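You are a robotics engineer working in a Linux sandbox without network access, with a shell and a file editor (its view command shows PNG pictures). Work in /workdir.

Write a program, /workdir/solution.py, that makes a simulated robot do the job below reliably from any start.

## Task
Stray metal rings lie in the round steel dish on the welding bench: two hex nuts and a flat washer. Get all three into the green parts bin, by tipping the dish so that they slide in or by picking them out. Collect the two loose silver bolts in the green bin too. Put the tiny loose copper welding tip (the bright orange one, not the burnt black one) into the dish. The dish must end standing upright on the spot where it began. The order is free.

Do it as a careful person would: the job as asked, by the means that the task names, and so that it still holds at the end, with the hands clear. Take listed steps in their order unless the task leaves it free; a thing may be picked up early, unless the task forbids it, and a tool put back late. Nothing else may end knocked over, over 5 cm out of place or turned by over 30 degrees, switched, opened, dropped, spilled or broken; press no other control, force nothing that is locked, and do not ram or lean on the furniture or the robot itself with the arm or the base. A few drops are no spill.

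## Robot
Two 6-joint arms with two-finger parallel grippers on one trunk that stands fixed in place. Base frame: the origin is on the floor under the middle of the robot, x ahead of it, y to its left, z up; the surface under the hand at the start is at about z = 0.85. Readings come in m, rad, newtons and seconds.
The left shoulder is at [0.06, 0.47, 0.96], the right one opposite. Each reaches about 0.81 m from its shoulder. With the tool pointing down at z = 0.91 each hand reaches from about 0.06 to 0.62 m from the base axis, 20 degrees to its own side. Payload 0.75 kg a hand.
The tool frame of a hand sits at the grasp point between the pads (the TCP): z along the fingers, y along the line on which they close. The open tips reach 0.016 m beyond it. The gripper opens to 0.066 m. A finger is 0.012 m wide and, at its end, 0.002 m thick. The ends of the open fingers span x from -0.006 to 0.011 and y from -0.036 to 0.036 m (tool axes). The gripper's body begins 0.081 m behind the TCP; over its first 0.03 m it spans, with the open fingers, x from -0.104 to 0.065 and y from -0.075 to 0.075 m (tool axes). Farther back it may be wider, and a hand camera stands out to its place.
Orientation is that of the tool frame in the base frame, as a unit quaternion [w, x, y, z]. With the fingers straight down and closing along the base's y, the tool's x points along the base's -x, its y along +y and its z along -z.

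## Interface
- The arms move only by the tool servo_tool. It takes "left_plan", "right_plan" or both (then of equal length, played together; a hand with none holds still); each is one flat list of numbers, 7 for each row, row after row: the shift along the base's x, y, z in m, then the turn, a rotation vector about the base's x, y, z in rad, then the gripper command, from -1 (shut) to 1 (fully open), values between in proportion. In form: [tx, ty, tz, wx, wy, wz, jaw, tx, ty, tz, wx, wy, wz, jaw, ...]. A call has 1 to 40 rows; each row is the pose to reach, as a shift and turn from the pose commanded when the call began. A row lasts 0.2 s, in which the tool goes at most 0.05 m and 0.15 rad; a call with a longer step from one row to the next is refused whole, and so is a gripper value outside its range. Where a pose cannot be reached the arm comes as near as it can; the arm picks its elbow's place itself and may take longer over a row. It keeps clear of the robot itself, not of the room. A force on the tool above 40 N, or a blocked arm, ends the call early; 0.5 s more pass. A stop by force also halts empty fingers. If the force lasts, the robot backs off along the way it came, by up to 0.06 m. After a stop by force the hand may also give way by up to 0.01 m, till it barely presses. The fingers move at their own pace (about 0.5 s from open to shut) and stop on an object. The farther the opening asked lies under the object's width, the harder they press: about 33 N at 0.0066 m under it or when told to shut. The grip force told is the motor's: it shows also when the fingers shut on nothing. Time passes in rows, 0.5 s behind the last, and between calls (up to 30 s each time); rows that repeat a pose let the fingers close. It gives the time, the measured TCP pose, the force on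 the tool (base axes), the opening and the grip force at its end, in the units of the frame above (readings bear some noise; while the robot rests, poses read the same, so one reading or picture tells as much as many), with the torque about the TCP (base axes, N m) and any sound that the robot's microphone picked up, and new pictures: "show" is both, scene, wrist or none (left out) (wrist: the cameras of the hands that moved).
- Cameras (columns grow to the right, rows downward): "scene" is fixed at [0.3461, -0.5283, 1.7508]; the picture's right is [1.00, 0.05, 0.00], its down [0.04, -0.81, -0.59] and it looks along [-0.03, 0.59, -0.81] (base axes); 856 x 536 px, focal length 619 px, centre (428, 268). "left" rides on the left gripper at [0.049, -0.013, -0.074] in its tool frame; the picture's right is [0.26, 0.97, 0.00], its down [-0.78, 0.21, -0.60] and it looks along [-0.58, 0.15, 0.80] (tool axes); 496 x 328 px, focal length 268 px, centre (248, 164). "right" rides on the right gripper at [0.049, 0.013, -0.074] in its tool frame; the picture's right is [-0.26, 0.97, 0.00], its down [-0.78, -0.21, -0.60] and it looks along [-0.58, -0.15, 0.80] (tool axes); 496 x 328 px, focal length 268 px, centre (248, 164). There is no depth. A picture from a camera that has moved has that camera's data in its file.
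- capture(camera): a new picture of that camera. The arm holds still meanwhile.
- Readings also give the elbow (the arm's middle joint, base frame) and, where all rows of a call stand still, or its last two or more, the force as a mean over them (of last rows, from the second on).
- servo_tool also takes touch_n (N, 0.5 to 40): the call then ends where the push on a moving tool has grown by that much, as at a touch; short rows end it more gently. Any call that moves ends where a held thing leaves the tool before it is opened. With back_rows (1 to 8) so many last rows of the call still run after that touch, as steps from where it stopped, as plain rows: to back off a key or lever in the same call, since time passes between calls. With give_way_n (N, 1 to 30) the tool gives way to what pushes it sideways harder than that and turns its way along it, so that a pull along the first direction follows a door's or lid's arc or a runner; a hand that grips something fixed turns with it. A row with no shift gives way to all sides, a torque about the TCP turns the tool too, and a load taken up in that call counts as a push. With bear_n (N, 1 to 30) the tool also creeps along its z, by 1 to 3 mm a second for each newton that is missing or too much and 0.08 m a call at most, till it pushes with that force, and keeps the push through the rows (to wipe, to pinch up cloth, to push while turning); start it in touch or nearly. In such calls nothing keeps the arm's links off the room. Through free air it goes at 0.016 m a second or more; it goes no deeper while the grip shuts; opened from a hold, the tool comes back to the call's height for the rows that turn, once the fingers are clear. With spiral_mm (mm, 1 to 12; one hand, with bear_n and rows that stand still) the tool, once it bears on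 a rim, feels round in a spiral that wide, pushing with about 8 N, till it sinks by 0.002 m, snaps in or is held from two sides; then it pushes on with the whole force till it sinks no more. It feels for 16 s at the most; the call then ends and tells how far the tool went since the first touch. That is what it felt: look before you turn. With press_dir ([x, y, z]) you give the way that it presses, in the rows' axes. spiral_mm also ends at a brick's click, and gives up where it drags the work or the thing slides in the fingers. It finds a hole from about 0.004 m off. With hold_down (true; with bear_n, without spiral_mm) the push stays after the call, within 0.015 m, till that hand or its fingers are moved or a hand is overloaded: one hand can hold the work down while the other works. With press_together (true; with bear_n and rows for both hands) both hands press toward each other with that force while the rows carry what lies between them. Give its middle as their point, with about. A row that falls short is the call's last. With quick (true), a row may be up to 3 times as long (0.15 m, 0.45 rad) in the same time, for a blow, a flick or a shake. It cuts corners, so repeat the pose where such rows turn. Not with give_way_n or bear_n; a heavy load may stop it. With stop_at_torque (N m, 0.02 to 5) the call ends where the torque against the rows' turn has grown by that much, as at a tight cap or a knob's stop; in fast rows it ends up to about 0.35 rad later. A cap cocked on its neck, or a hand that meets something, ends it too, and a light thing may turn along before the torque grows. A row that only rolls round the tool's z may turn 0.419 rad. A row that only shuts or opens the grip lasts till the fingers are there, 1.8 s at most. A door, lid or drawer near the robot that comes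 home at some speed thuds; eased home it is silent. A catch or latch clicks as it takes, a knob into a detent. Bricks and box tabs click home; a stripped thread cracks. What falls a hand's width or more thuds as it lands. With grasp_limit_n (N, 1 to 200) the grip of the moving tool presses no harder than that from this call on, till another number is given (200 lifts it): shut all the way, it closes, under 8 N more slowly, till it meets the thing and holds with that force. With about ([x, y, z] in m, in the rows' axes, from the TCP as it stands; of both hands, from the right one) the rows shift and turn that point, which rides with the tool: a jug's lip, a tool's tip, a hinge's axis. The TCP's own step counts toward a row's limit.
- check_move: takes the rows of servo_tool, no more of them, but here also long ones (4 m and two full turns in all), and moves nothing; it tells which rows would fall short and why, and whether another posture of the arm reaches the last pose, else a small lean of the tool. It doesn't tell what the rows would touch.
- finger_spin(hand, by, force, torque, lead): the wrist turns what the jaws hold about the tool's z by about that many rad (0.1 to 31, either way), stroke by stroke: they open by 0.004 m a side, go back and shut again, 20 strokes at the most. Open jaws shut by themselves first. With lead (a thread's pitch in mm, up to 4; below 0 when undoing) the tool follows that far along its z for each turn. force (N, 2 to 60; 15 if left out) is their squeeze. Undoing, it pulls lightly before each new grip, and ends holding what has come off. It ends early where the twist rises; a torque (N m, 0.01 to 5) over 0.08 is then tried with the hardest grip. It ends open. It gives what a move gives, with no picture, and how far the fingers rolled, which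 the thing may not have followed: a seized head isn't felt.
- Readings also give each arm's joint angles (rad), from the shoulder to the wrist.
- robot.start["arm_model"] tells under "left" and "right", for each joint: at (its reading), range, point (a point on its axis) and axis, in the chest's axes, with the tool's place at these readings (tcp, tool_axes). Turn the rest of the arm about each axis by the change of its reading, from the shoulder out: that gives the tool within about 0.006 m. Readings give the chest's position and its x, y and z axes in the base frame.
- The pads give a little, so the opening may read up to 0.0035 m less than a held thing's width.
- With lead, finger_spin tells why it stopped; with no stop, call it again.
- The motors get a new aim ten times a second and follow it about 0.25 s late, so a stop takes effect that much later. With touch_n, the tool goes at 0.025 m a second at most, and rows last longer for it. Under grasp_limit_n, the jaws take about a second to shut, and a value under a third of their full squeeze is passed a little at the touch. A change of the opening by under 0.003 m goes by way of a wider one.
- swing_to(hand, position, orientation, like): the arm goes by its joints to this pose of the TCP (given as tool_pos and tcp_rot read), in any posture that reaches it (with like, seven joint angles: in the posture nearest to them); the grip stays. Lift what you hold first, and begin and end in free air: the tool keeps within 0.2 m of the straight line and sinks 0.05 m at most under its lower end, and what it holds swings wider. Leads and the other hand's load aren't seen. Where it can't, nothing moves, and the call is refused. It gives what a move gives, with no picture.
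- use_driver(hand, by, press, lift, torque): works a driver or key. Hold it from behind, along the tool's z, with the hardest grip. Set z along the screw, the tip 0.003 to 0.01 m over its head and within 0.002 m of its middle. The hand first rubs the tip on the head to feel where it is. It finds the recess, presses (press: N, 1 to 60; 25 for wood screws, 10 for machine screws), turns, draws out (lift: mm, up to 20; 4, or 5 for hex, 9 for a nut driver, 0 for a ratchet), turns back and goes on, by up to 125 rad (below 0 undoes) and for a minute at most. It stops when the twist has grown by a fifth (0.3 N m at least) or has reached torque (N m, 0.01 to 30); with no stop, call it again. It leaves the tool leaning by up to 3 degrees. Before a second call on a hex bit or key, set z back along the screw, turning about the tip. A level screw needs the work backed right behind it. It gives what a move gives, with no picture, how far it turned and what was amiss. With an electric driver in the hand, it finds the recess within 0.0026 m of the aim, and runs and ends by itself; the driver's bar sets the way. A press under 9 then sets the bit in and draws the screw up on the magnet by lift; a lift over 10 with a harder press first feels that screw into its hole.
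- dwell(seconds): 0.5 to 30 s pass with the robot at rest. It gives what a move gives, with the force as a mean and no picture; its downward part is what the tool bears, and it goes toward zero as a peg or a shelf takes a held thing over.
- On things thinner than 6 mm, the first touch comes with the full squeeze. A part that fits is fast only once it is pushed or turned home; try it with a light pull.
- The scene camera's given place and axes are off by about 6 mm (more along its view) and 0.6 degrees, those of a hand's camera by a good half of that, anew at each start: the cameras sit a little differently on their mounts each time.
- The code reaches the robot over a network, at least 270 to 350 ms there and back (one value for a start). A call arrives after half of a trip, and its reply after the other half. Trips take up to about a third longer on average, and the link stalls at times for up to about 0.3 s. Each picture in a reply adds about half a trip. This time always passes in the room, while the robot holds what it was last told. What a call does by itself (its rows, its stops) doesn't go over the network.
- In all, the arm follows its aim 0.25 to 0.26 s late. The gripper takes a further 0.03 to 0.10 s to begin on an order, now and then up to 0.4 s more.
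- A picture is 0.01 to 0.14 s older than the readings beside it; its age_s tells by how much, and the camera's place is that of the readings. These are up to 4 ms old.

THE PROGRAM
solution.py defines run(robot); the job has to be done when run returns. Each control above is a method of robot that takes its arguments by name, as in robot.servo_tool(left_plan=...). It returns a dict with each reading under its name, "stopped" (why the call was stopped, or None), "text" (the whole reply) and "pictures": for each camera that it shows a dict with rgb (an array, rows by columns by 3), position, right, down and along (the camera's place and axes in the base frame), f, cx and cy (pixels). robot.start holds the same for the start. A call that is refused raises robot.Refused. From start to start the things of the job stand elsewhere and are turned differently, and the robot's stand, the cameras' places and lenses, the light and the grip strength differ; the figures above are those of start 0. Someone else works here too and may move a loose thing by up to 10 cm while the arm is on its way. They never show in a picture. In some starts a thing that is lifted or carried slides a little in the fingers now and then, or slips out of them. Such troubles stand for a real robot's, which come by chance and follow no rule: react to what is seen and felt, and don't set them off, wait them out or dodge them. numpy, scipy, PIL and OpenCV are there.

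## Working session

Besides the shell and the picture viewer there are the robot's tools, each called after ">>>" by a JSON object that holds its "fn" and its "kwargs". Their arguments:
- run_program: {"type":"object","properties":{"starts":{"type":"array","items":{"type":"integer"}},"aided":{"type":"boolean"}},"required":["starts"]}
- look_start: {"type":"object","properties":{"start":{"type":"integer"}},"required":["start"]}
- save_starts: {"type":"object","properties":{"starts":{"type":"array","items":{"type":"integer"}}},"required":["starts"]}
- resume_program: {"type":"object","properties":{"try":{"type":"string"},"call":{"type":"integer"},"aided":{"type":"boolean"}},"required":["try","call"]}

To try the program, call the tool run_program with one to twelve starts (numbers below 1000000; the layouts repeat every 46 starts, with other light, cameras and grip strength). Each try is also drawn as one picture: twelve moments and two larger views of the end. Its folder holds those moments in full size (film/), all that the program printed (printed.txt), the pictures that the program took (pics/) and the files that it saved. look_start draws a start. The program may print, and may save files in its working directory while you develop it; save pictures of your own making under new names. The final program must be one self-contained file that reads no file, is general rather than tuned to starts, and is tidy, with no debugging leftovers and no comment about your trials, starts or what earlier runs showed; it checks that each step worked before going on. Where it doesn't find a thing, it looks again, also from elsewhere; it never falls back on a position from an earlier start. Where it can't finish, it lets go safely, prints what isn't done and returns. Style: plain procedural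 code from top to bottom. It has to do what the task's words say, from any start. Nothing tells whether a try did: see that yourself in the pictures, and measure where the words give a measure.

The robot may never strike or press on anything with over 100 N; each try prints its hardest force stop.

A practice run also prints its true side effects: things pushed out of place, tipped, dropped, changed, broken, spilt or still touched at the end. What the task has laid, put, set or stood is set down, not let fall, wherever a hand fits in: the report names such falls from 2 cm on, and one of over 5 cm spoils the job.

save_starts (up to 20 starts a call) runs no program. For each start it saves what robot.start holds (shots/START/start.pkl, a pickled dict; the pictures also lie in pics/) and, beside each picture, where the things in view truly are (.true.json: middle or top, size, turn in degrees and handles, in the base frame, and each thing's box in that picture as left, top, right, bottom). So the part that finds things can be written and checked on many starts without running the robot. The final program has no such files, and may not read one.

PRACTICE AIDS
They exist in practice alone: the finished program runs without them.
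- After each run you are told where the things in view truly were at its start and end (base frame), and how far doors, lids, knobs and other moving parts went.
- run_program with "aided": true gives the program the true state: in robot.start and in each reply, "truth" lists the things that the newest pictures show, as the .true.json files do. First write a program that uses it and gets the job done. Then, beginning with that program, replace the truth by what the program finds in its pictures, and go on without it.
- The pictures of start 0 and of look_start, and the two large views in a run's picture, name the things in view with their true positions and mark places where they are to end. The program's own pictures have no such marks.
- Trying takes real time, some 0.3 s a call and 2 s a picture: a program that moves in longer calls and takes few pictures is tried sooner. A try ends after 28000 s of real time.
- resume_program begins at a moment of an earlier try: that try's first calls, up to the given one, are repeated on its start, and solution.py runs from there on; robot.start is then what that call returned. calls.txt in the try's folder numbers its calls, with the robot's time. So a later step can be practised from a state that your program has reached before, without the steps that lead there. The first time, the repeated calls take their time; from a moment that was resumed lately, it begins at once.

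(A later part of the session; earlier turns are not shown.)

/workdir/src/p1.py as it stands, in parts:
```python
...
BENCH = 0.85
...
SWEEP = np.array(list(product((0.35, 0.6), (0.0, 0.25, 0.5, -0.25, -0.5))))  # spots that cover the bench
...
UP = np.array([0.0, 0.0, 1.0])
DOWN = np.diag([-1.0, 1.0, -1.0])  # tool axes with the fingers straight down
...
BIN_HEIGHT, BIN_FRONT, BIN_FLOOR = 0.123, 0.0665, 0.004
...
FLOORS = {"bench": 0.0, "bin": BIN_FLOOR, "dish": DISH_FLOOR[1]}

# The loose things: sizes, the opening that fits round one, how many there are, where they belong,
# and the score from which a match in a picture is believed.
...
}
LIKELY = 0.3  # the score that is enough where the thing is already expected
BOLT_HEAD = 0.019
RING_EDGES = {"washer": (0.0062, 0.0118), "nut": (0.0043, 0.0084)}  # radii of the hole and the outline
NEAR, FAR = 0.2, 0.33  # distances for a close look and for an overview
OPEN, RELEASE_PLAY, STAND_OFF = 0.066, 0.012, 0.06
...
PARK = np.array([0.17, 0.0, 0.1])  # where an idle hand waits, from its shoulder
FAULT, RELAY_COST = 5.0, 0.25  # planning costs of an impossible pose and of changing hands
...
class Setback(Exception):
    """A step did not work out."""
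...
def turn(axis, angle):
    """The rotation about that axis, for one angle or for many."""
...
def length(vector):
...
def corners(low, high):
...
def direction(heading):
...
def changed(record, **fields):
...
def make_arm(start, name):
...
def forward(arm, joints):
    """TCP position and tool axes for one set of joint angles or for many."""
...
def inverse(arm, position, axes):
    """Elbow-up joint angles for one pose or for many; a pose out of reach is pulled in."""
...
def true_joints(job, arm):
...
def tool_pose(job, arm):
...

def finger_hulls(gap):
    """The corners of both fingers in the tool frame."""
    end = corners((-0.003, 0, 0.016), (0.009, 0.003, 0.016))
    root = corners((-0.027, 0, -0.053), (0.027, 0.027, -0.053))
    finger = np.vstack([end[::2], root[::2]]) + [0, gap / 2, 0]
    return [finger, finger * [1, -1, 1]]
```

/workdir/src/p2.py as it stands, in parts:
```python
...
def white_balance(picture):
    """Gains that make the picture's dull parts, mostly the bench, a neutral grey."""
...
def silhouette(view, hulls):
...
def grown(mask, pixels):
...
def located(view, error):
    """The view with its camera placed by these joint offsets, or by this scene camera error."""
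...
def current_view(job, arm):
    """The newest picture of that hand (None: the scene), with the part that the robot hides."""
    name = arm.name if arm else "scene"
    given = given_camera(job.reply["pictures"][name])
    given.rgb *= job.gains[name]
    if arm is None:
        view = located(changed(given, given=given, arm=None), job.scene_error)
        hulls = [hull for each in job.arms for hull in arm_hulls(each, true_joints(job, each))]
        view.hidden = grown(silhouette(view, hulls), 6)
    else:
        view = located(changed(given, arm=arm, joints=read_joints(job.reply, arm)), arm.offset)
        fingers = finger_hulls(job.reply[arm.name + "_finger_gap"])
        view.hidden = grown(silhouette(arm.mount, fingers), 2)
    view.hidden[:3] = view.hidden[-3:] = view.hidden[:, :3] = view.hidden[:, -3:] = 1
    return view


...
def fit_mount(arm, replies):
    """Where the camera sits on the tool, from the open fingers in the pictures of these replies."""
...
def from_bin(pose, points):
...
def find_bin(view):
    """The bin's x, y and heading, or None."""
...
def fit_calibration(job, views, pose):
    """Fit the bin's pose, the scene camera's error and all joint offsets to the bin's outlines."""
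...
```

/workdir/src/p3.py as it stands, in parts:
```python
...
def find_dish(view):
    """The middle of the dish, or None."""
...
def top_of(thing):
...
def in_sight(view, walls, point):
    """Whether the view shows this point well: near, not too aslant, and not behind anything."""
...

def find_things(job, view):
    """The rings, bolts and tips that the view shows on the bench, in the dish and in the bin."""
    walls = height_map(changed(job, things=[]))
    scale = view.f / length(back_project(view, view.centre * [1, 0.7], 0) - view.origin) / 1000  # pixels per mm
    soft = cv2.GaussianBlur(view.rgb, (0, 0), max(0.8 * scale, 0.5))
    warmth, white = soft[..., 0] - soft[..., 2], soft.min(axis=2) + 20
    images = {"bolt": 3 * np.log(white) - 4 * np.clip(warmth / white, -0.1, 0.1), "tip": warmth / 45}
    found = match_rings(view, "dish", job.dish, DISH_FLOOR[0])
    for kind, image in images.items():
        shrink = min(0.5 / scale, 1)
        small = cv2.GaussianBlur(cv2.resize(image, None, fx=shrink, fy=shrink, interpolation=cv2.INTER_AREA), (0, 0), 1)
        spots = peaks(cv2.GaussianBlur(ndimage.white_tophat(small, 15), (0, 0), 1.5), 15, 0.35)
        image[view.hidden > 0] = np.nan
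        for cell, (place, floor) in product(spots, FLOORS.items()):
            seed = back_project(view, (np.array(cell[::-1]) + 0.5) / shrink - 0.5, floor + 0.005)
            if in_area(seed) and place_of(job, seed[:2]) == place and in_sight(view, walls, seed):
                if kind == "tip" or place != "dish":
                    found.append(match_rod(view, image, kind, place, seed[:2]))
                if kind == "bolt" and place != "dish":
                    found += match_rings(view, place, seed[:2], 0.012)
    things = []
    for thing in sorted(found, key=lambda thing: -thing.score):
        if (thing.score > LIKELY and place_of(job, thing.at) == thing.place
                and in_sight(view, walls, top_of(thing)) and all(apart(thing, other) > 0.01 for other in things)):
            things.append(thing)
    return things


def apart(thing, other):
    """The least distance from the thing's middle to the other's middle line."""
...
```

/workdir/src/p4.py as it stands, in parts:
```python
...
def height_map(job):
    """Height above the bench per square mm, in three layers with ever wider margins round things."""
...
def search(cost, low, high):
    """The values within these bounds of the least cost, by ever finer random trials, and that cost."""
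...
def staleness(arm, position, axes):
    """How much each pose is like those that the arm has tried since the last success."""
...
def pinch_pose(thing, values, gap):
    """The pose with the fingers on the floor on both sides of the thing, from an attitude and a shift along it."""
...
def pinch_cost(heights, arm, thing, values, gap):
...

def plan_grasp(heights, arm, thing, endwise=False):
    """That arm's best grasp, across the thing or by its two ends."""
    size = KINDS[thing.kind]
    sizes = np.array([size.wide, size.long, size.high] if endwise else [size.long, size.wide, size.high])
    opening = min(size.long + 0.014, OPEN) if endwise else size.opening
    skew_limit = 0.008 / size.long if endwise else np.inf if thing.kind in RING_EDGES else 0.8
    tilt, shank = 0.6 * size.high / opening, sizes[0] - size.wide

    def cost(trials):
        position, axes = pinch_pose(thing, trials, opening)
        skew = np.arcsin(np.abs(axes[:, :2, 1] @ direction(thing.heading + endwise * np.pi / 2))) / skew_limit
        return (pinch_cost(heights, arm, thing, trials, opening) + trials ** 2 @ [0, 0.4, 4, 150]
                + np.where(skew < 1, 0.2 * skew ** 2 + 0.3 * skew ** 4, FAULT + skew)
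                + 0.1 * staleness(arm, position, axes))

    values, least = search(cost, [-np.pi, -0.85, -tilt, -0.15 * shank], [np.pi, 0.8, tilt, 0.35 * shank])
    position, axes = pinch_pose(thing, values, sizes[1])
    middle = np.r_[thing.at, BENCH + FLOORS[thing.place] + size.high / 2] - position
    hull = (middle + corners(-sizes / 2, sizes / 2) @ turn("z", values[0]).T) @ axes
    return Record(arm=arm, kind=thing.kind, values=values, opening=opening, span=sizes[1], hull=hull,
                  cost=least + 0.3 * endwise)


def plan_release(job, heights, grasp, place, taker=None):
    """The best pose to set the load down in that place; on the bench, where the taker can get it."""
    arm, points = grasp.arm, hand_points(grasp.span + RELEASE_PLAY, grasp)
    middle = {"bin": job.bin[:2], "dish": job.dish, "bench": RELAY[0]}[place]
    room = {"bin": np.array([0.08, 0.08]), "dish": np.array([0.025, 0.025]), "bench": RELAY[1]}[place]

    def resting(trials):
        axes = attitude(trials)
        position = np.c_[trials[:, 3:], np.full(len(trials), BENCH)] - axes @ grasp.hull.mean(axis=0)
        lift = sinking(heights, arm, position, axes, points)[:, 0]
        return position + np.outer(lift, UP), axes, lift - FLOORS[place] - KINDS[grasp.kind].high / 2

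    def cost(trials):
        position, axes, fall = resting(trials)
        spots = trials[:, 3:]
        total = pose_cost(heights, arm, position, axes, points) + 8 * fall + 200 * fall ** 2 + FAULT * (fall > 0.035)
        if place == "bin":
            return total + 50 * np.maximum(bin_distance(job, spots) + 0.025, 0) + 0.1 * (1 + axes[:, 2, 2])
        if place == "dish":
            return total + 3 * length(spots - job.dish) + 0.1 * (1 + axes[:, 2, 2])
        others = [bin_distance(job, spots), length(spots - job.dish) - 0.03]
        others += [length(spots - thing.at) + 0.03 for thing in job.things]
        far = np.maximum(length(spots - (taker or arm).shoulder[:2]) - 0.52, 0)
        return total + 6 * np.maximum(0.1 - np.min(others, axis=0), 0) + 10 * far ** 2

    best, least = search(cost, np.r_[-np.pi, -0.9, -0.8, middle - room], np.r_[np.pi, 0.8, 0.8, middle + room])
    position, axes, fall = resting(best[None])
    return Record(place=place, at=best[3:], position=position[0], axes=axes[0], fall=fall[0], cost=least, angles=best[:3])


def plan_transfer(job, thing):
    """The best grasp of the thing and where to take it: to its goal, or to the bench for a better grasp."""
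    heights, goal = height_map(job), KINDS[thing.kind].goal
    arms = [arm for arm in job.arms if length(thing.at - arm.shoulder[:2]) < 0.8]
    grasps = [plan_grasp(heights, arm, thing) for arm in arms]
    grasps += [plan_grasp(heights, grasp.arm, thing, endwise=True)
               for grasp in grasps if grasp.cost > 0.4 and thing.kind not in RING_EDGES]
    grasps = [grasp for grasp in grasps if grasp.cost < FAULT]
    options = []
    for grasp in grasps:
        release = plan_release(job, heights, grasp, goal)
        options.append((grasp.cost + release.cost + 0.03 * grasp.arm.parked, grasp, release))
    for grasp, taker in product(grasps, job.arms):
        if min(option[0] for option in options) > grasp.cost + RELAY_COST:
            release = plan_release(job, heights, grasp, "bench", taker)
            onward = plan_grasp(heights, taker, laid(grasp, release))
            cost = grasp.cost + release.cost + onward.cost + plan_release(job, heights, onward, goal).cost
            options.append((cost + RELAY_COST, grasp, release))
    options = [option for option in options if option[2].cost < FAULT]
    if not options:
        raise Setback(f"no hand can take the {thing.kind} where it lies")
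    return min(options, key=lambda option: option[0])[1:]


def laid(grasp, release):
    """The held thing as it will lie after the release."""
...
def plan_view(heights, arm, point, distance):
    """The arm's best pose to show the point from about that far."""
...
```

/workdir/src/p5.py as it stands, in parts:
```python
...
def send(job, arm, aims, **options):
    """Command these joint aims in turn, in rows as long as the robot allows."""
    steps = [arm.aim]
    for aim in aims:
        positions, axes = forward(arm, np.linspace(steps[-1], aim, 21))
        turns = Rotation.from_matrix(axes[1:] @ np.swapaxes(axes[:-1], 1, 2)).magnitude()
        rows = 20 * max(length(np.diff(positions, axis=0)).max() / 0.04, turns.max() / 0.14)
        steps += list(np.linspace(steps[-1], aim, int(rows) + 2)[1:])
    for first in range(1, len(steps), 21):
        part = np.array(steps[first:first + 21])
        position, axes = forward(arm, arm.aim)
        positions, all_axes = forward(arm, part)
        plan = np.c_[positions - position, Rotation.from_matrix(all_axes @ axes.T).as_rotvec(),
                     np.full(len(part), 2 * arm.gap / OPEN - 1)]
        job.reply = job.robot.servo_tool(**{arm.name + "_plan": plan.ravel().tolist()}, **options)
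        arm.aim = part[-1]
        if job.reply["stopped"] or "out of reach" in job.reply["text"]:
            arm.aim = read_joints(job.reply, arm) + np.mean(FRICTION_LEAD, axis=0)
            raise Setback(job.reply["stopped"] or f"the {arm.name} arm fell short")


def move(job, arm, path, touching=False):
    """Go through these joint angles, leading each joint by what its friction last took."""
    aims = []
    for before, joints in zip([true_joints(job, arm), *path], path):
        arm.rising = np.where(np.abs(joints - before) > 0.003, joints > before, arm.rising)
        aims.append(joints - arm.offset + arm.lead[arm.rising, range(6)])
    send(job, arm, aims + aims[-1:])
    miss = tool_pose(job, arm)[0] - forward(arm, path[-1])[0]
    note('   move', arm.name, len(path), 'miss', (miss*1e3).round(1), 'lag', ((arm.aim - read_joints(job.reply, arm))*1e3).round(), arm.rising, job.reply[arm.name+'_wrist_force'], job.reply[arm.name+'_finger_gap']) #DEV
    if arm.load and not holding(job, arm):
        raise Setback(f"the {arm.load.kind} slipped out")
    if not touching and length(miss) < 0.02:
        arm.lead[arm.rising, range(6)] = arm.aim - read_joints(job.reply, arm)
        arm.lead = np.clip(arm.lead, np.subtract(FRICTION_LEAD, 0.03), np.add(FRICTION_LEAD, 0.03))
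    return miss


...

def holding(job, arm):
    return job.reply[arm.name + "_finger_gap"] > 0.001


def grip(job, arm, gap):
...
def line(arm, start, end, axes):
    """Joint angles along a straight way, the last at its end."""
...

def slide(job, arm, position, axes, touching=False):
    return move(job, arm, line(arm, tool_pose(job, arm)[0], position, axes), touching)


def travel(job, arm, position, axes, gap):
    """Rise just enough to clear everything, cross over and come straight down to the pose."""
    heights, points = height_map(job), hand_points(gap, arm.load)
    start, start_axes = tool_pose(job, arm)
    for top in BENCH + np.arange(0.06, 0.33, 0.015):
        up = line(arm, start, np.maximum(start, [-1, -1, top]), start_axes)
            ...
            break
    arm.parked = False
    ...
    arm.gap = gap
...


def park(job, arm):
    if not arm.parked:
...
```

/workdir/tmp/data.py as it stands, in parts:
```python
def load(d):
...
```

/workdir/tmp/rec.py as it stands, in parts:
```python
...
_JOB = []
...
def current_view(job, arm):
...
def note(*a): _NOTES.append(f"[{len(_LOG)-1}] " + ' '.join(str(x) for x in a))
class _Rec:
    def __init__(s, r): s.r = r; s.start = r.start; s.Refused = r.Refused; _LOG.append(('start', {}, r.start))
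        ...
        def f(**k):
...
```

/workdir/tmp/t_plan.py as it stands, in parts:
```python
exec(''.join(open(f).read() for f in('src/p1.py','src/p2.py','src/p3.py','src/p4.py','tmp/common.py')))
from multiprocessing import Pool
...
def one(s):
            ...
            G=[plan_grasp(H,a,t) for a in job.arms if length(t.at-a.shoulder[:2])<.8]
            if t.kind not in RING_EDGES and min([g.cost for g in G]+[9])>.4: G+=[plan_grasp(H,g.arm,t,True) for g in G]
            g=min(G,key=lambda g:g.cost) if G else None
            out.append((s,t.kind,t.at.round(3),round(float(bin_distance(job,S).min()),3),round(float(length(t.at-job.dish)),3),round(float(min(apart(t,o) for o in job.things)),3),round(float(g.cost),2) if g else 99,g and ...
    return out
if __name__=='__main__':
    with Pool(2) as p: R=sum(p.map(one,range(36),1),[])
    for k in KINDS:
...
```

```bash
cd /workdir && python - <<'E'
s=open('src/p1.py').read()
a=s.index('# The loose things');b=s.index('LIKELY =')
s=s[:a]+'''# The loose things: sizes, how many there are, where they belong, and the score from which a match is believed.
KINDS = {
    "washer": Record(long=0.024, wide=0.024, high=0.003, count=1, goal="bin", sure=0.45),
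    "nut": Record(long=0.018, wide=0.018, high=0.008, count=2, goal="bin", sure=0.45),
    "bolt": Record(long=0.058, wide=0.010, high=0.014, count=2, goal="bin", sure=0.55),
    "tip": Record(long=0.028, wide=0.007, high=0.007, count=1, goal="dish", sure=0.5),
}
# Ways to take them, best first: the opening, whether by the two ends, and how far askew the fingers may close.
PINCHES = {
    "washer": [(0.038, False, np.inf), (0.032, False, np.inf)],
    "nut": [(0.033, False, np.inf), (0.027, False, np.inf)],
    "bolt": [(0.038, False, 0.8), (0.024, False, 0.6), (0.066, True, 0.15)],
    "tip": [(0.034, False, 0.8), (0.02, False, 0.6), (0.038, True, 0.8)],
}
'''+s[b:]
open('src/p1.py','w').write(s)
s=open('src/p4.py').read()
a=s.index('def plan_grasp');b=s.index('def plan_release')
s=s[:a]+'''def plan_pinch(heights, arm, thing, opening, endwise, skew_limit):
    size = KINDS[thing.kind]
    sizes = np.array([size.wide, size.long, size.high] if endwise else [size.long, size.wide, size.high])
    tilt, shank = 0.6 * size.high / opening, sizes[0] - size.wide

    def cost(trials):
        position, axes = pinch_pose(thing, trials, opening)
        skew = np.arcsin(np.abs(axes[:, :2, 1] @ direction(thing.heading + endwise * np.pi / 2))) / skew_limit
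        return (pinch_cost(heights, arm, thing, trials, opening) + trials ** 2 @ [0, 0.4, 4, 150]
                + np.where(skew < 1, 0.2 * skew ** 2 + 0.3 * skew ** 4, FAULT + skew)
                + 0.1 * staleness(arm, position, axes))

    values, least = search(cost, [-np.pi, -1.0, -tilt, -0.15 * shank], [np.pi, 0.9, tilt, 0.35 * shank])
    position, axes = pinch_pose(thing, values, sizes[1])
    middle = np.r_[thing.at, BENCH + FLOORS[thing.place] + size.high / 2] - position
    hull = (middle + corners(-sizes / 2, sizes / 2) @ turn("z", values[0]).T) @ axes
    return Record(arm=arm, kind=thing.kind, values=values, opening=opening, span=sizes[1], hull=hull, cost=least)


def plan_grasp(heights, arm, thing):
    """That arm's best grasp of the thing."""
    best = plan_pinch(heights, arm, thing, *PINCHES[thing.kind][0])
    for penalty, pinch in zip((0.25, 0.4), PINCHES[thing.kind][1:]):
        if best.cost > penalty + 0.1:
            grasp = plan_pinch(heights, arm, thing, *pinch)
            best = min(best, changed(grasp, cost=grasp.cost + penalty), key=lambda option: option.cost)
    return best


'''+s[b:]
a=s.index('    arms = [arm for arm in job.arms if');b=s.index('    grasps = [grasp for grasp in grasps if grasp.cost < FAULT]')
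s=s[:a]+'''    grasps = [plan_grasp(heights, arm, thing) for arm in job.arms if length(thing.at - arm.shoulder[:2]) < 0.82]
'''+s[b:]
open('src/p4.py','w').write(s)
s=open('tmp/t_plan.py').read()
s=s.replace("            if t.kind not in RING_EDGES and min([g.cost for g in G]+[9])>.4: G+=[plan_grasp(H,g.arm,t,True) for g in G]\n","").replace("<.8]","<.82]").replace("range(36),1","[1,3,4,7,14,15,17,20,21,22,24,31],1").replace("g and float(g.span)","g and float(g.opening)")
open('tmp/t_plan.py','w').write(s)
E
export OMP_NUM_THREADS=1 OPENBLAS_NUM_THREADS=1; time python tmp/t_plan.py; grep -h calib runs/009*/notes.txt
```

```text
washer 36 >0.3 0 >0.6 0 fault 0
nut 24 >0.3 2 >0.6 0 fault 0
bolt 72 >0.3 9 >0.6 3 fault 2
tip 36 >0.3 20 >0.6 11 fault 8
1 tip [ 0.706 -0.053] 0.127 0.304 0.29 6.08 [ 0.52 -0.96  0.01  0.  ] 0.038
3 tip [ 0.546 -0.052] 0.018 0.169 0.152 0.83 [ 1.8  -0.54 -0.09  0.  ] 0.038
4 tip [0.644 0.096] 0.087 0.302 0.29 5.85 [-0.05 -0.59  0.01  0.01] 0.034
4 tip [0.694 0.078] 0.118 0.342 0.327 6.2 [-0.78 -0.81 -0.07  0.  ] 0.038
7 tip [ 0.454 -0.086] 0.131 0.085 0.067 6.13 [0.07 0.19 0.01 0.  ] 0.038
14 tip [0.583 0.06 ] 0.091 0.249 0.239 0.75 [ 0.99 -0.87 -0.02  0.  ] 0.038
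14 tip [0.56  0.073] 0.065 0.237 0.225 1.2 [ 1.17 -0.94  0.1   0.  ] 0.038
17 tip [ 0.43  -0.081] 0.012 0.104 0.088 6.25 [ 1.86 -0.34  0.1   0.  ] 0.038
20 bolt [0.517 0.28 ] 0.012 0.323 0.136 8.85 [-1.39  0.   -0.15 -0.  ] 0.038
21 tip [0.482 0.109] 0.017 0.224 0.207 6.41 [-0.38  0.1  -0.04  0.01] 0.034
21 tip [0.471 0.122] 0.004 0.23 0.212 6.7 [-0.35  0.26 -0.09  0.01] 0.034
22 tip [ 0.615 -0.3  ] 0.136 0.089 0.058 5.67 [-0.84  0.19  0.11 -0.  ] 0.034
31 bolt [0.569 0.044] 0.011 0.31 0.24 6.56 [-1.29 -0.54  0.07  0.02] 0.038
[37] calib [np.float32(0.86), np.float32(1.66)] [0.4839 0.0574 1.1613] [ 0.9  0.5 -0.6 -1.3 -0.5  0.6 -1.8  0.3 -0.7  3.7  0.1  1. ]
[35] calib [np.float32(0.88), np.float32(1.95)] [0.3942 0.1725 2.6803] [ 1.1  0.4 -0.2  0.8  0.3  3.3 -1.9 -0.1 -0.5  5.3 -1.  -0. ]
[37] calib [np.float32(0.88), np.float32(2.1)] [ 0.4253  0.0327 -1.0151] [-0.2  0.1  0.5  1.7 -0.8  2.5 -0.5  0.4 -0.  -0.3  0.3  2.7]
[38] calib [np.float32(0.96), np.float32(1.69)] [ 0.5303 -0.0738  6.2805] [ 1.  -0.2  0.5 -2.1  0.1  2.2 -1.4  0.4 -0.4  4.   0.6  3.6]
[38] calib [np.float32(0.86), np.float32(1.69)] [0.5246 0.0852 2.2392] [ 1.6  0.   0.4 -2.1 -0.1 -0.5 -0.3  0.1  0.5  0.2 -1.2  0. ]
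[37] calib [np.float32(0.97), np.float32(1.91)] [0.4097 0.173  4.7811] [-1.1  0.5  0.   5.   0.1 -1.9  0.6  0.2 -0.2 -0.2 -2.1  0.4]
real	2m30.409s
user	4m42.342s
sys	0m7.946s
```

```bash
cd /workdir && python - <<'E'
s=open('src/p5.py').read()
s=s.replace('''        job.reply = job.robot.servo_tool(**{arm.name + "_plan": plan.ravel().tolist()}, **options)
''','''        try:
            job.reply = job.robot.servo_tool(**{arm.name + "_plan": plan.ravel().tolist()}, **options)
        except job.robot.Refused as refusal:
            raise Setback(f"a move was refused: {refusal}") from refusal
''')
s=s.replace("def move(job, arm, path, touching=False):","def move(job, arm, path):").replace("if not touching and length(miss) < 0.02:","if length(miss) < 0.02:")
a=s.index('def slide');b=s.index('def travel')
s=s[:a]+'''def creep(job, arm, shift):
    """Shift the tool a little without turning shoulder or elbow back, where friction would swallow it."""
    positions, axes = forward(arm, true_joints(job, arm) + 0.001 * np.eye(7, 6, -1))
    turns = Rotation.from_matrix(axes[1:] @ axes[0].T).as_rotvec()
    effects = np.c_[positions[1:] - positions[0], 0.05 * turns].T / 0.001
    bias = (2 * arm.rising - 1) * [0, 0.08, 0.08, 0, 0, 0]
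    step = lsq_linear(effects, np.r_[shift, 0, 0, 0], (bias - 0.08, bias + 0.08), method="bvls").x
    send(job, arm, [arm.aim + step] * 2)


def touch_down(job, arm, position, axes, depth):
    """Come straight down to the pose, till the tool is stopped or that much deeper; return its height over it."""
    move(job, arm, line(arm, position + 0.031 * UP, position + 0.01 * UP, axes))
    miss, pressed = tool_pose(job, arm)[0] - position, 0
    for _ in range(14):
        if miss[2] < -depth or pressed > 0.0025 + np.clip(2 * miss[2], 0, 0.007):
            break
        step, before = np.clip(miss[2] / 2, 0.002, 0.006), miss
        creep(job, arm, np.r_[-miss[:2] * (pressed == 0), -step])
        miss = tool_pose(job, arm)[0] - position
        shortfall = miss[2] - before[2] + step
        pressed = pressed + shortfall if shortfall > 0.4 * step else 0
        note('   creep', (miss*1e3).round(1), round(pressed*1e3, 1), job.reply[arm.name+'_wrist_force']) #DEV
    note('TOUCH', depth, (miss*1e3).round(1), round(pressed*1e3, 1), 'rot', np.degrees(Rotation.from_matrix(axes.T @ tool_pose(job, arm)[1]).as_rotvec()).round(1)) #DEV
    return miss[2]


'''+s[b:]
s=s[:s.index('def park')]+'''def make_way(job, arm=None):
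    """Park every arm but this one."""
    for other in job.arms:
        if other is not arm and not other.parked:
            travel(job, other, other.shoulder + PARK, DOWN, OPEN)
            other.parked = True


def reach(job, arm, position, axes, gap):
    make_way(job, arm)
    arm.tried.append(inverse(arm, position, axes))
    travel(job, arm, position, axes, gap)


def look(job, arm=None):
    """A new view from that hand, or from the scene camera with both arms out of its way."""
    if arm:
        send(job, arm, [arm.aim], show="wrist")
    else:
        make_way(job)
        job.reply = {**job.reply, **job.robot.capture(camera="scene")}
    return current_view(job, arm)


def look_at(job, spot, distance, height=0.01, arms=None):
    """A new view of that spot from the hand that sees it best; with no spot, from the scene camera."""
    if spot is None:
        return look(job)
    heights, point = height_map(job), np.r_[spot, BENCH + height]
    plan = min((plan_view(heights, arm, point, distance) for arm in arms or job.arms), key=lambda each: each.cost)
    note('VIEW', plan.arm.name, spot, distance, round(plan.cost, 2)) #DEV
    if plan.cost >= FAULT:
        raise Setback("no hand can look there")
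    reach(job, plan.arm, *plan.pose, OPEN)
    return look(job, plan.arm)


'''
open('src/p5.py','w').write(s)
s=open('src/p3.py').read()
s=s.replace('''def find_things(job, view):''','''def find_things(job, view, walls):''').replace('''    walls = height_map(changed(job, things=[]))
''','')
open('src/p3.py','w').write(s)
E
cat > src/p6.py <<'E'
# ---------------------------------------------------------------- keeping track of things

def same(thing, other):
    return thing.kind == other.kind and apart(thing, other) < 0.013


def without(job, thing):
    return changed(job, things=[other for other in job.things if not same(other, thing)])


def at_goal(thing):
    return thing.place == KINDS[thing.kind].goal


def astray(things, kind):
    """Those things of that kind that are not at their goal, the surest first."""
    return sorted((thing for thing in things if thing.kind == kind and not at_goal(thing)),
                  key=lambda thing: -thing.score)


def notice(job, view):
    """Bring the places of dish, bin and loose things up to date, and return the things in view."""
    dish = find_dish(view)
    if dish is not None and (0 if view.arm else 0.02) < length(dish - job.dish) < 0.12:
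        job.dish = dish
    pose = None if view.arm else find_bin(view)
    if pose is not None and length(pose[:2] - job.bin[:2]) > 0.01:
        job.bin = pose
    walls = height_map(changed(job, things=[]))
    seen = [thing for thing in find_things(job, view, walls)
            if thing.score > KINDS[thing.kind].sure or any(same(thing, old) for old in job.things)]

    def outdated(old):
        plain = length(top_of(old) - view.origin) < 1.3 * NEAR and in_sight(view, walls, top_of(old))
        return any(same(thing, old) for thing in seen) or (plain and not at_goal(old))

    job.things = seen + [old for old in job.things if not outdated(old)]
    note('SEEN', view.arm and view.arm.name, 'dish', dish, '; '.join(f"{t.kind} {t.place} {t.at.round(3)} {t.score:.2f}" for t in seen)) #DEV
    return seen


def survey(job, spot=None, distance=NEAR):
    """The things that a look at that spot shows; none if the look fails."""
    try:
        return notice(job, look_at(job, spot, distance))
    except Setback as setback:
        print("No view:", setback)
        return []


def find_vessel(job, finder, name):
    """Look from the scene camera, then from the hands, until the finder sees the bin or the dish."""
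    for spot in (None, None, *SWEEP):
        with suppress(Setback):
            found = finder(look_at(job, spot, FAR, BIN_HEIGHT))
            if found is not None:
                return found
    raise Setback(f"the {name} is nowhere to be seen")


def calibrate(job, tolerance):
    """Find bin and dish, and by the bin the errors of the scene camera and of all joint readings."""
    job.bin = find_vessel(job, find_bin, "green bin")
    job.dish = find_vessel(job, find_dish, "dish")
    views = [look_at(job, job.bin[:2], FAR, BIN_HEIGHT / 2, [arm]) for arm in job.arms for _ in range(4)]
    scene = look(job)
    fits = [fit_calibration(job, [scene, *views], job.bin + [0, 0, flip]) for flip in (0, np.pi)]
    miss, values = min(fits, key=lambda fit: fit[0])
    note('calib', [round(float(f[0]), 2) for f in fits], values[:3], np.degrees(values[9:]).round(1)) #DEV
    if miss > tolerance:
        raise Setback("the views of the bin do not agree")
    job.bin, job.scene_error, job.arms[0].offset, job.arms[1].offset = np.split(values, [3, 9, 15])
    scene = located(scene, job.scene_error)
    job.home = find_dish(scene)
    for view in [scene] + [located(view, view.arm.offset) for view in views]:
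        notice(job, view)


def hunt(job, kind, spots, distance):
    """Inspect what seems to be astray, and these spots while any is missing, until a hand sees one."""
    spots = list(spots)
    for _ in range(len(spots) + 8):
        leads = astray(job.things, kind)
        if not leads and (job.placed[kind] >= KINDS[kind].count or not spots):
            break
        spot = leads[0].at if leads else spots.pop(0)
        for thing in astray(survey(job, spot, NEAR if leads else distance), kind):
            if length(thing.at - spot) < 0.06:
                return thing
        if leads:
            job.things = without(job, leads[0]).things
    return None


def recount(job, kind):
    """Look into the goal for things of that kind that have not been counted, as after a slip."""
    for _ in range(3):
        if job.placed[kind] < KINDS[kind].count:
            seen = survey(job, job.dish if KINDS[kind].goal == "dish" else job.bin[:2])
            job.placed[kind] = max(job.placed[kind], sum(thing.kind == kind and at_goal(thing) for thing in seen))


def locate(job, kind):
    """A fresh close measure of a thing of that kind that is not at its goal, or None."""
    likely = job.trails[kind][:3] + [job.dish] * 2 * (kind in RING_EDGES)
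    thing = hunt(job, kind, likely * 2, NEAR)
    if thing is None:
        recount(job, kind)
        round_bin = from_bin(job.bin, corners((-0.13, -0.11, 0), (0.13, 0.11, 0))[::2])[:, :2]
        thing = hunt(job, kind, [*round_bin, *SWEEP], 1.3 * NEAR)
    return thing


# ---------------------------------------------------------------- the job

def pick(job, thing, grasp):
    """Close in on the thing by sight and pinch it; return the release that would put it back."""
    arm, (position, axes) = grasp.arm, pinch_pose(thing, grasp.values, grasp.opening)
    reach(job, arm, position - STAND_OFF * axes[:, 2], axes, grasp.opening)
    for closer in (True, False):
        known, seen = job.things, astray(notice(job, look(job, arm)), thing.kind)
        matches = [new for new in seen if same(new, thing)]
        if matches:
            thing.at = matches[0].at
        elif any(not any(same(new, old) for old in known) for new in seen):
            raise Setback(f"the {thing.kind} is not where it was")
        if pinch_cost(height_map(without(job, thing)), arm, thing, grasp.values[None], grasp.opening)[0] > FAULT + 0.5:
            raise Setback(f"the {thing.kind} needs another grasp")
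        position, _ = pinch_pose(thing, grasp.values, grasp.opening)
        if closer:
            move(job, arm, line(arm, tool_pose(job, arm)[0], position - STAND_OFF / 2 * axes[:, 2], axes))
    if touch_down(job, arm, position, axes, 0.012) > 0.008:
        raise Setback(f"the fingers do not get down to the {thing.kind}")
    _TRUTH(job, arm) #DEV
    for _ in range(3):
        with suppress(Setback):
            grip(job, arm, 0)
            break
    note('GAP', thing.kind, finger_gap(job, arm)) #DEV
    if not KINDS[thing.kind].wide - 0.004 < finger_gap(job, arm) < grasp.span + 0.003:
        grip(job, arm, grasp.opening)
        raise Setback(f"the fingers missed the {thing.kind}")
    arm.load = grasp
    return Record(place=thing.place, at=thing.at, position=position, axes=axes)


def put(job, arm, release):
    """Carry the load to the release and let it go there."""
    travel(job, arm, release.position + 0.03 * UP, release.axes, 0)
    if touch_down(job, arm, release.position, release.axes, 0) > 0.012:
        raise Setback(f"the {arm.load.kind} cannot be set down in the {release.place}")
    _TRUTH(job, arm) #DEV
    thing = laid(arm.load, release)
    job.things.append(thing)
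    job.placed[thing.kind] += at_goal(thing)
    let_go(job, arm)


def let_go(job, arm):
    arm.load, gap = None, finger_gap(job, arm) + RELEASE_PLAY
    for _ in range(3):
        with suppress(Setback):
            grip(job, arm, gap)
            break


def transfer(job, thing):
    """Take the thing to its goal or a stage toward it; if that fails, put it back."""
    trails = job.trails[thing.kind]
    trails.insert(0, thing.at)
    try:
        grasp, release = plan_transfer(without(job, thing), thing)
        note('PLAN', thing.kind, thing.at, grasp.arm.name, np.degrees(grasp.values[:3]).round(), round(grasp.values[3], 3), grasp.opening, round(grasp.cost, 2), release.place, release.at, np.degrees(release.angles).round(), round(release.fall, 3), round(release.cost, 2)) #DEV
        back = pick(job, thing, grasp)
    finally:
        job.things = without(job, thing).things
    for target in (release, release, back, back):
        try:
            put(job, grasp.arm, target)
            trails.pop(0)
            return
        except Setback as setback:
            print("Carrying was broken off:", setback); note('SETBACK', setback)
            if not holding(job, grasp.arm):
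                break
    trails[0] = tool_pose(job, grasp.arm)[0][:2]
    let_go(job, grasp.arm)


def clear(job, kind):
    """Bring all things of that kind to their goal; tell whether any was tackled."""
    tackled, placed = False, None
    for _ in range(10):
        if placed != job.placed[kind]:
            placed = job.placed[kind]
            for arm in job.arms:
                arm.tried.clear()
        thing = locate(job, kind)
        if thing is None:
            break
        tackled = True
        try:
            transfer(job, thing)
            survey(job)
        except Setback as setback:
            print("Trying again:", setback); note('SETBACK', setback)
    return tackled


def work(job):
    for tolerance in (1.3, 1.7, 2.5):
        with suppress(Setback):
            calibrate(job, tolerance)
            break
    else:
        raise Setback("the bin and the dish could not be measured")
    for _ in range(3):
        if not any([clear(job, kind) for kind in KINDS]):
            break
        job.placed["tip"] = 0
        recount(job, "tip")
    survey(job, job.bin[:2]); survey(job, job.bin[:2]) #DEV
    dish = find_dish(look(job))
    if job.home is not None and (dish is None or length(dish - job.home) > 0.02):
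        print("Not done: the dish is not seen standing where it began.")


def run(robot):
    start = robot.start
    job = Record(robot=robot, reply=start, arms=[make_arm(start, name) for name in ("left", "right")],
                 gains={name: white_balance(picture) for name, picture in start["pictures"].items()},
                 scene_error=np.zeros(6), bin=None, dish=None, home=None, things=[],
                 placed=dict.fromkeys(KINDS, 0), trails={kind: [] for kind in KINDS})
    _JOB.append(job) #DEV
    for arm in job.arms:
        arm.mount = fit_mount(arm, [start])
    try:
        work(job)
    except Setback as setback:
        print("Stopped:", setback)
        with suppress(Setback):
            make_way(job)
    for kind, size in KINDS.items():
        if job.placed[kind] < size.count:
            print(f"Not done: {size.count - job.placed[kind]} {kind} not known to be in the {size.goal}.")
E
python - <<'E'
s=open('/workdir/src/p5.py').read()
s=s.replace('''def holding(job, arm):
    return job.reply[arm.name + "_finger_gap"] > 0.001
''','''def holding(job, arm):
    return finger_gap(job, arm) > 0.001
''')
open('/workdir/src/p5.py','w').write(s)
s=open('/workdir/src/p1.py').read()
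s=s.replace('''def finger_hulls''','''def finger_gap(job, arm):
    return job.reply[arm.name + "_finger_gap"]


def finger_hulls''')
open('/workdir/src/p1.py','w').write(s)
s=open('/workdir/src/p2.py').read()
s=s.replace('''        fingers = finger_hulls(job.reply[arm.name + "_finger_gap"])
        view.hidden = grown(silhouette(arm.mount, fingers), 2)''','''        view.hidden = grown(silhouette(arm.mount, finger_hulls(finger_gap(job, arm))), 2)''')
open('/workdir/src/p2.py','w').write(s)
s=open('/workdir/tmp/rec.py').read()
s=s.replace("class _Rec:","def _TRUTH(job, arm): pass\nclass _Rec:")
open('/workdir/tmp/rec.py','w').write(s)
E
cat > tmp/dev.sh <<'E'
cd /workdir; cat src/p1.py src/p2.py src/p3.py src/p4.py src/p5.py src/p6.py tmp/rec.py > solution.py; python -c "import solution"
E
sh tmp/dev.sh; grep -h "left the tool" -A1 runs/009*/notes.txt | cut -c1-150 | head; python - <<'E'
import pickle,glob
for d in glob.glob('/workdir/runs/009*'):
    L=pickle.load(open(d+'/log.pkl','rb'))
    for n,k,o in L:
        if o.get('stopped'): print(d[-8:],o['stopped'][:90],o['left_finger_gap'],o['right_finger_gap'])
E
```

```text
[122]    !! servo_tool stopped in row 3 (left hand): the held thing left the tool; the commanded pose is now the measured one [('stopped in row 3 (lef
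[122] SETBACK stopped in row 3 (left hand): the held thing left the tool; the commanded pose is now the measured one
[123] PLAN nut [ 0.391 -0.088] left [-59. -20.   0.] 0.08 bin [0.3892 0.2177] [ 62. -17.   4.] 0.001 0.03
--
[76]    !! servo_tool stopped in row 5 (right hand): the held thing left the tool; the commanded pose is now the measured one [('heard', 'thud'), ('st
[76] SETBACK stopped in row 5 (right hand): the held thing left the tool; the commanded pose is now the measured one
[77] travel right [ 0.23 -0.47  1.06] top 1.03 t 180.0
--
[185]    !! servo_tool stopped in row 8 (left hand): the held thing left the tool; the commanded pose is now the measured one [('stopped in row 8 (lef
[185] SETBACK stopped in row 8 (left hand): the held thing left the tool; the commanded pose is now the measured one
_start26 stopped in row 1 (left hand): the force on the tool passed its limit at 40 N (the readings 0.0296 0.0661
9_start0 stopped in row 1 (left hand): the force on the tool passed its limit at 40 N (the readings 0.0289 0.0659
9_start0 stopped in row 1 (left hand): the force on the tool passed its limit at 40 N (the readings 0.0311 0.0659
_start14 stopped in row 3 (left hand): the held thing left the tool; the commanded pose is now the  0.0 0.066
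_start22 stopped in row 5 (right hand): the held thing left the tool; the commanded pose is now the 0.066 0.0
_start22 stopped in row 8 (left hand): the held thing left the tool; the commanded pose is now the  0.0 0.066
```

>>> {"fn": "run_program", "kwargs": {"starts": [0,7,14], "aided": true}}

```text
start 0: the program ran to its end; ended at 1012 s after 418 calls; force stops 2, the hardest at 40 N; side effects: none; picture: runs/010_start0/film.png
truly, at the start (base frame, m): washer middle [0.37, -0.159, 0.865], turned -90.0 degrees; parts bin middle [0.474, 0.058, 0.912], turned 157.0 degrees; nut middle [0.394, -0.199, 0.868], turned -90.0 degrees; nut middle [0.346, -0.199, 0.868], turned -90.0 degrees; bolt middle [0.389, 0.299, 0.859], turned -105.0 degrees; bolt middle [0.457, 0.319, 0.859], turned -35.0 degrees; new contact tip middle [0.57, -0.234, 0.853], turned -126.0 degrees; steel parts dish middle [0.37, -0.179, 0.871], turned -90.0 degrees
truly, at the end (base frame, m): washer middle [0.515, 0.063, 0.855], turned -17.0 degrees; parts bin middle [0.474, 0.059, 0.912], turned 157.0 degrees; nut middle [0.515, 0.108, 0.858], turned 105.0 degrees; nut middle [0.514, 0.048, 0.86], turned -79.0 degrees; bolt middle [0.479, 0.032, 0.863], turned 148.0 degrees; bolt middle [0.512, 0.074, 0.861], turned -14.0 degrees; new contact tip middle [0.374, -0.18, 0.867], turned 11.0 degrees; steel parts dish middle [0.372, -0.173, 0.871], turned -88.0 degrees; vice handle middle [0.217, 0.73, 0.928], turned to 0.0 degrees (shut 0.0, open 8640.0); vice jaw middle [0.391, 0.73, 0.912], slid to 0.0 (shut 0.0, open 0.096)
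truly, parts that move: vice handle turns from 0 (shut) to 8640 (open) degrees: 0 at the start, 0 to 0 on the way, 0 at the end; vice jaw slides from 0 (shut) to 96 (open) mm: 0 at the start, 0 to 0 on the way, 0 at the end; turntable speed dial turns from 0 (shut) to 180 (open) degrees: 90 at the start, 90 to 90 on the way, 90 at the end
Carrying was broken off: the bolt slipped out
Carrying was broken off: the bolt slipped out
Carrying was broken off: the left arm is held back
Carrying was broken off: the left arm is held back

start 7: the program ran to its end; ended at 700 s after 300 calls; force stops 1, the hardest at 40 N; side effects: none; picture: runs/010_start7/film.png
truly, at the start (base frame, m): washer middle [0.37, -0.075, 0.865], turned -90.0 degrees; parts bin middle [0.406, 0.167, 0.912], turned 4.0 degrees; nut middle [0.394, -0.115, 0.868], turned -90.0 degrees; nut middle [0.346, -0.115, 0.868], turned -90.0 degrees; bolt middle [0.304, 0.376, 0.859], turned -83.0 degrees; bolt middle [0.54, 0.254, 0.859], turned 125.0 degrees; new contact tip middle [0.474, -0.143, 0.853], turned -78.0 degrees; steel parts dish middle [0.37, -0.095, 0.871], turned -90.0 degrees
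truly, at the end (base frame, m): washer middle [0.419, 0.165, 0.855], turned -162.0 degrees; parts bin middle [0.406, 0.167, 0.912], turned 4.0 degrees; nut middle [0.374, 0.16, 0.858], turned 153.0 degrees; nut middle [0.364, 0.125, 0.858], turned -174.0 degrees; bolt middle [0.421, 0.2, 0.861], turned -173.0 degrees; bolt middle [0.41, 0.135, 0.863], turned -175.0 degrees; new contact tip middle [0.374, -0.098, 0.867], turned 23.0 degrees; steel parts dish middle [0.37, -0.096, 0.871], turned -90.0 degrees; vice handle middle [0.217, 0.83, 0.928], turned to 0.0 degrees (shut 0.0, open 8640.0); vice jaw middle [0.391, 0.83, 0.912], slid to 0.0 (shut 0.0, open 0.096)
truly, parts that move: vice handle turns from 0 (shut) to 8640 (open) degrees: 0 at the start, 0 to 0 on the way, 0 at the end; vice jaw slides from 0 (shut) to 96 (open) mm: 0 at the start, 0 to 0 on the way, 0 at the end
Carrying was broken off: stopped in row 6 (left hand): the held thing left the tool; the commanded pose is now the measured one
Trying again: the fingers missed the washer

start 14: the program ran to its end; ended at 641 s after 286 calls; force stops 0; side effects: none; picture: runs/010_start14/film.png
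truly, at the start (base frame, m): washer middle [0.37, -0.048, 0.865], turned -90.0 degrees; parts bin middle [0.386, 0.164, 0.912], turned -117.0 degrees; nut middle [0.394, -0.088, 0.868], turned -90.0 degrees; nut middle [0.346, -0.088, 0.868], turned -90.0 degrees; bolt middle [0.253, 0.334, 0.859], turned -171.0 degrees; bolt middle [0.495, 0.361, 0.859], turned 5.0 degrees; new contact tip middle [0.526, 0.024, 0.853], turned 140.0 degrees; steel parts dish middle [0.37, -0.068, 0.871], turned -90.0 degrees
truly, at the end (base frame, m): washer middle [0.421, 0.218, 0.855], turned 74.0 degrees; parts bin middle [0.439, 0.227, 0.912], turned -118.0 degrees; nut middle [0.406, 0.2, 0.858], turned -153.0 degrees; nut middle [0.453, 0.245, 0.858], turned 61.0 degrees; bolt middle [0.381, 0.246, 0.863], turned -123.0 degrees; bolt middle [0.413, 0.237, 0.863], turned -123.0 degrees; new contact tip middle [0.366, -0.071, 0.867], turned 92.0 degrees; steel parts dish middle [0.372, -0.069, 0.871], turned -91.0 degrees; vice handle middle [0.217, 0.83, 0.928], turned to 0.0 degrees (shut 0.0, open 8640.0); vice jaw middle [0.391, 0.83, 0.912], slid to 0.0 (shut 0.0, open 0.096)
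truly, parts that move: vice handle turns from 0 (shut) to 8640 (open) degrees: 0 at the start, 0 to 0 on the way, 0 at the end; vice jaw slides from 0 (shut) to 96 (open) mm: 0 at the start, 0 to 0 on the way, 0 at the end; turntable switch turns from 0 (shut) to 90 (open) degrees: -0 at the start, -0 to -0 on the way, -0 at the end
Carrying was broken off: the washer cannot be set down in the bin
Carrying was broken off: the washer cannot be set down in the bin
Carrying was broken off: the left arm is held back
```

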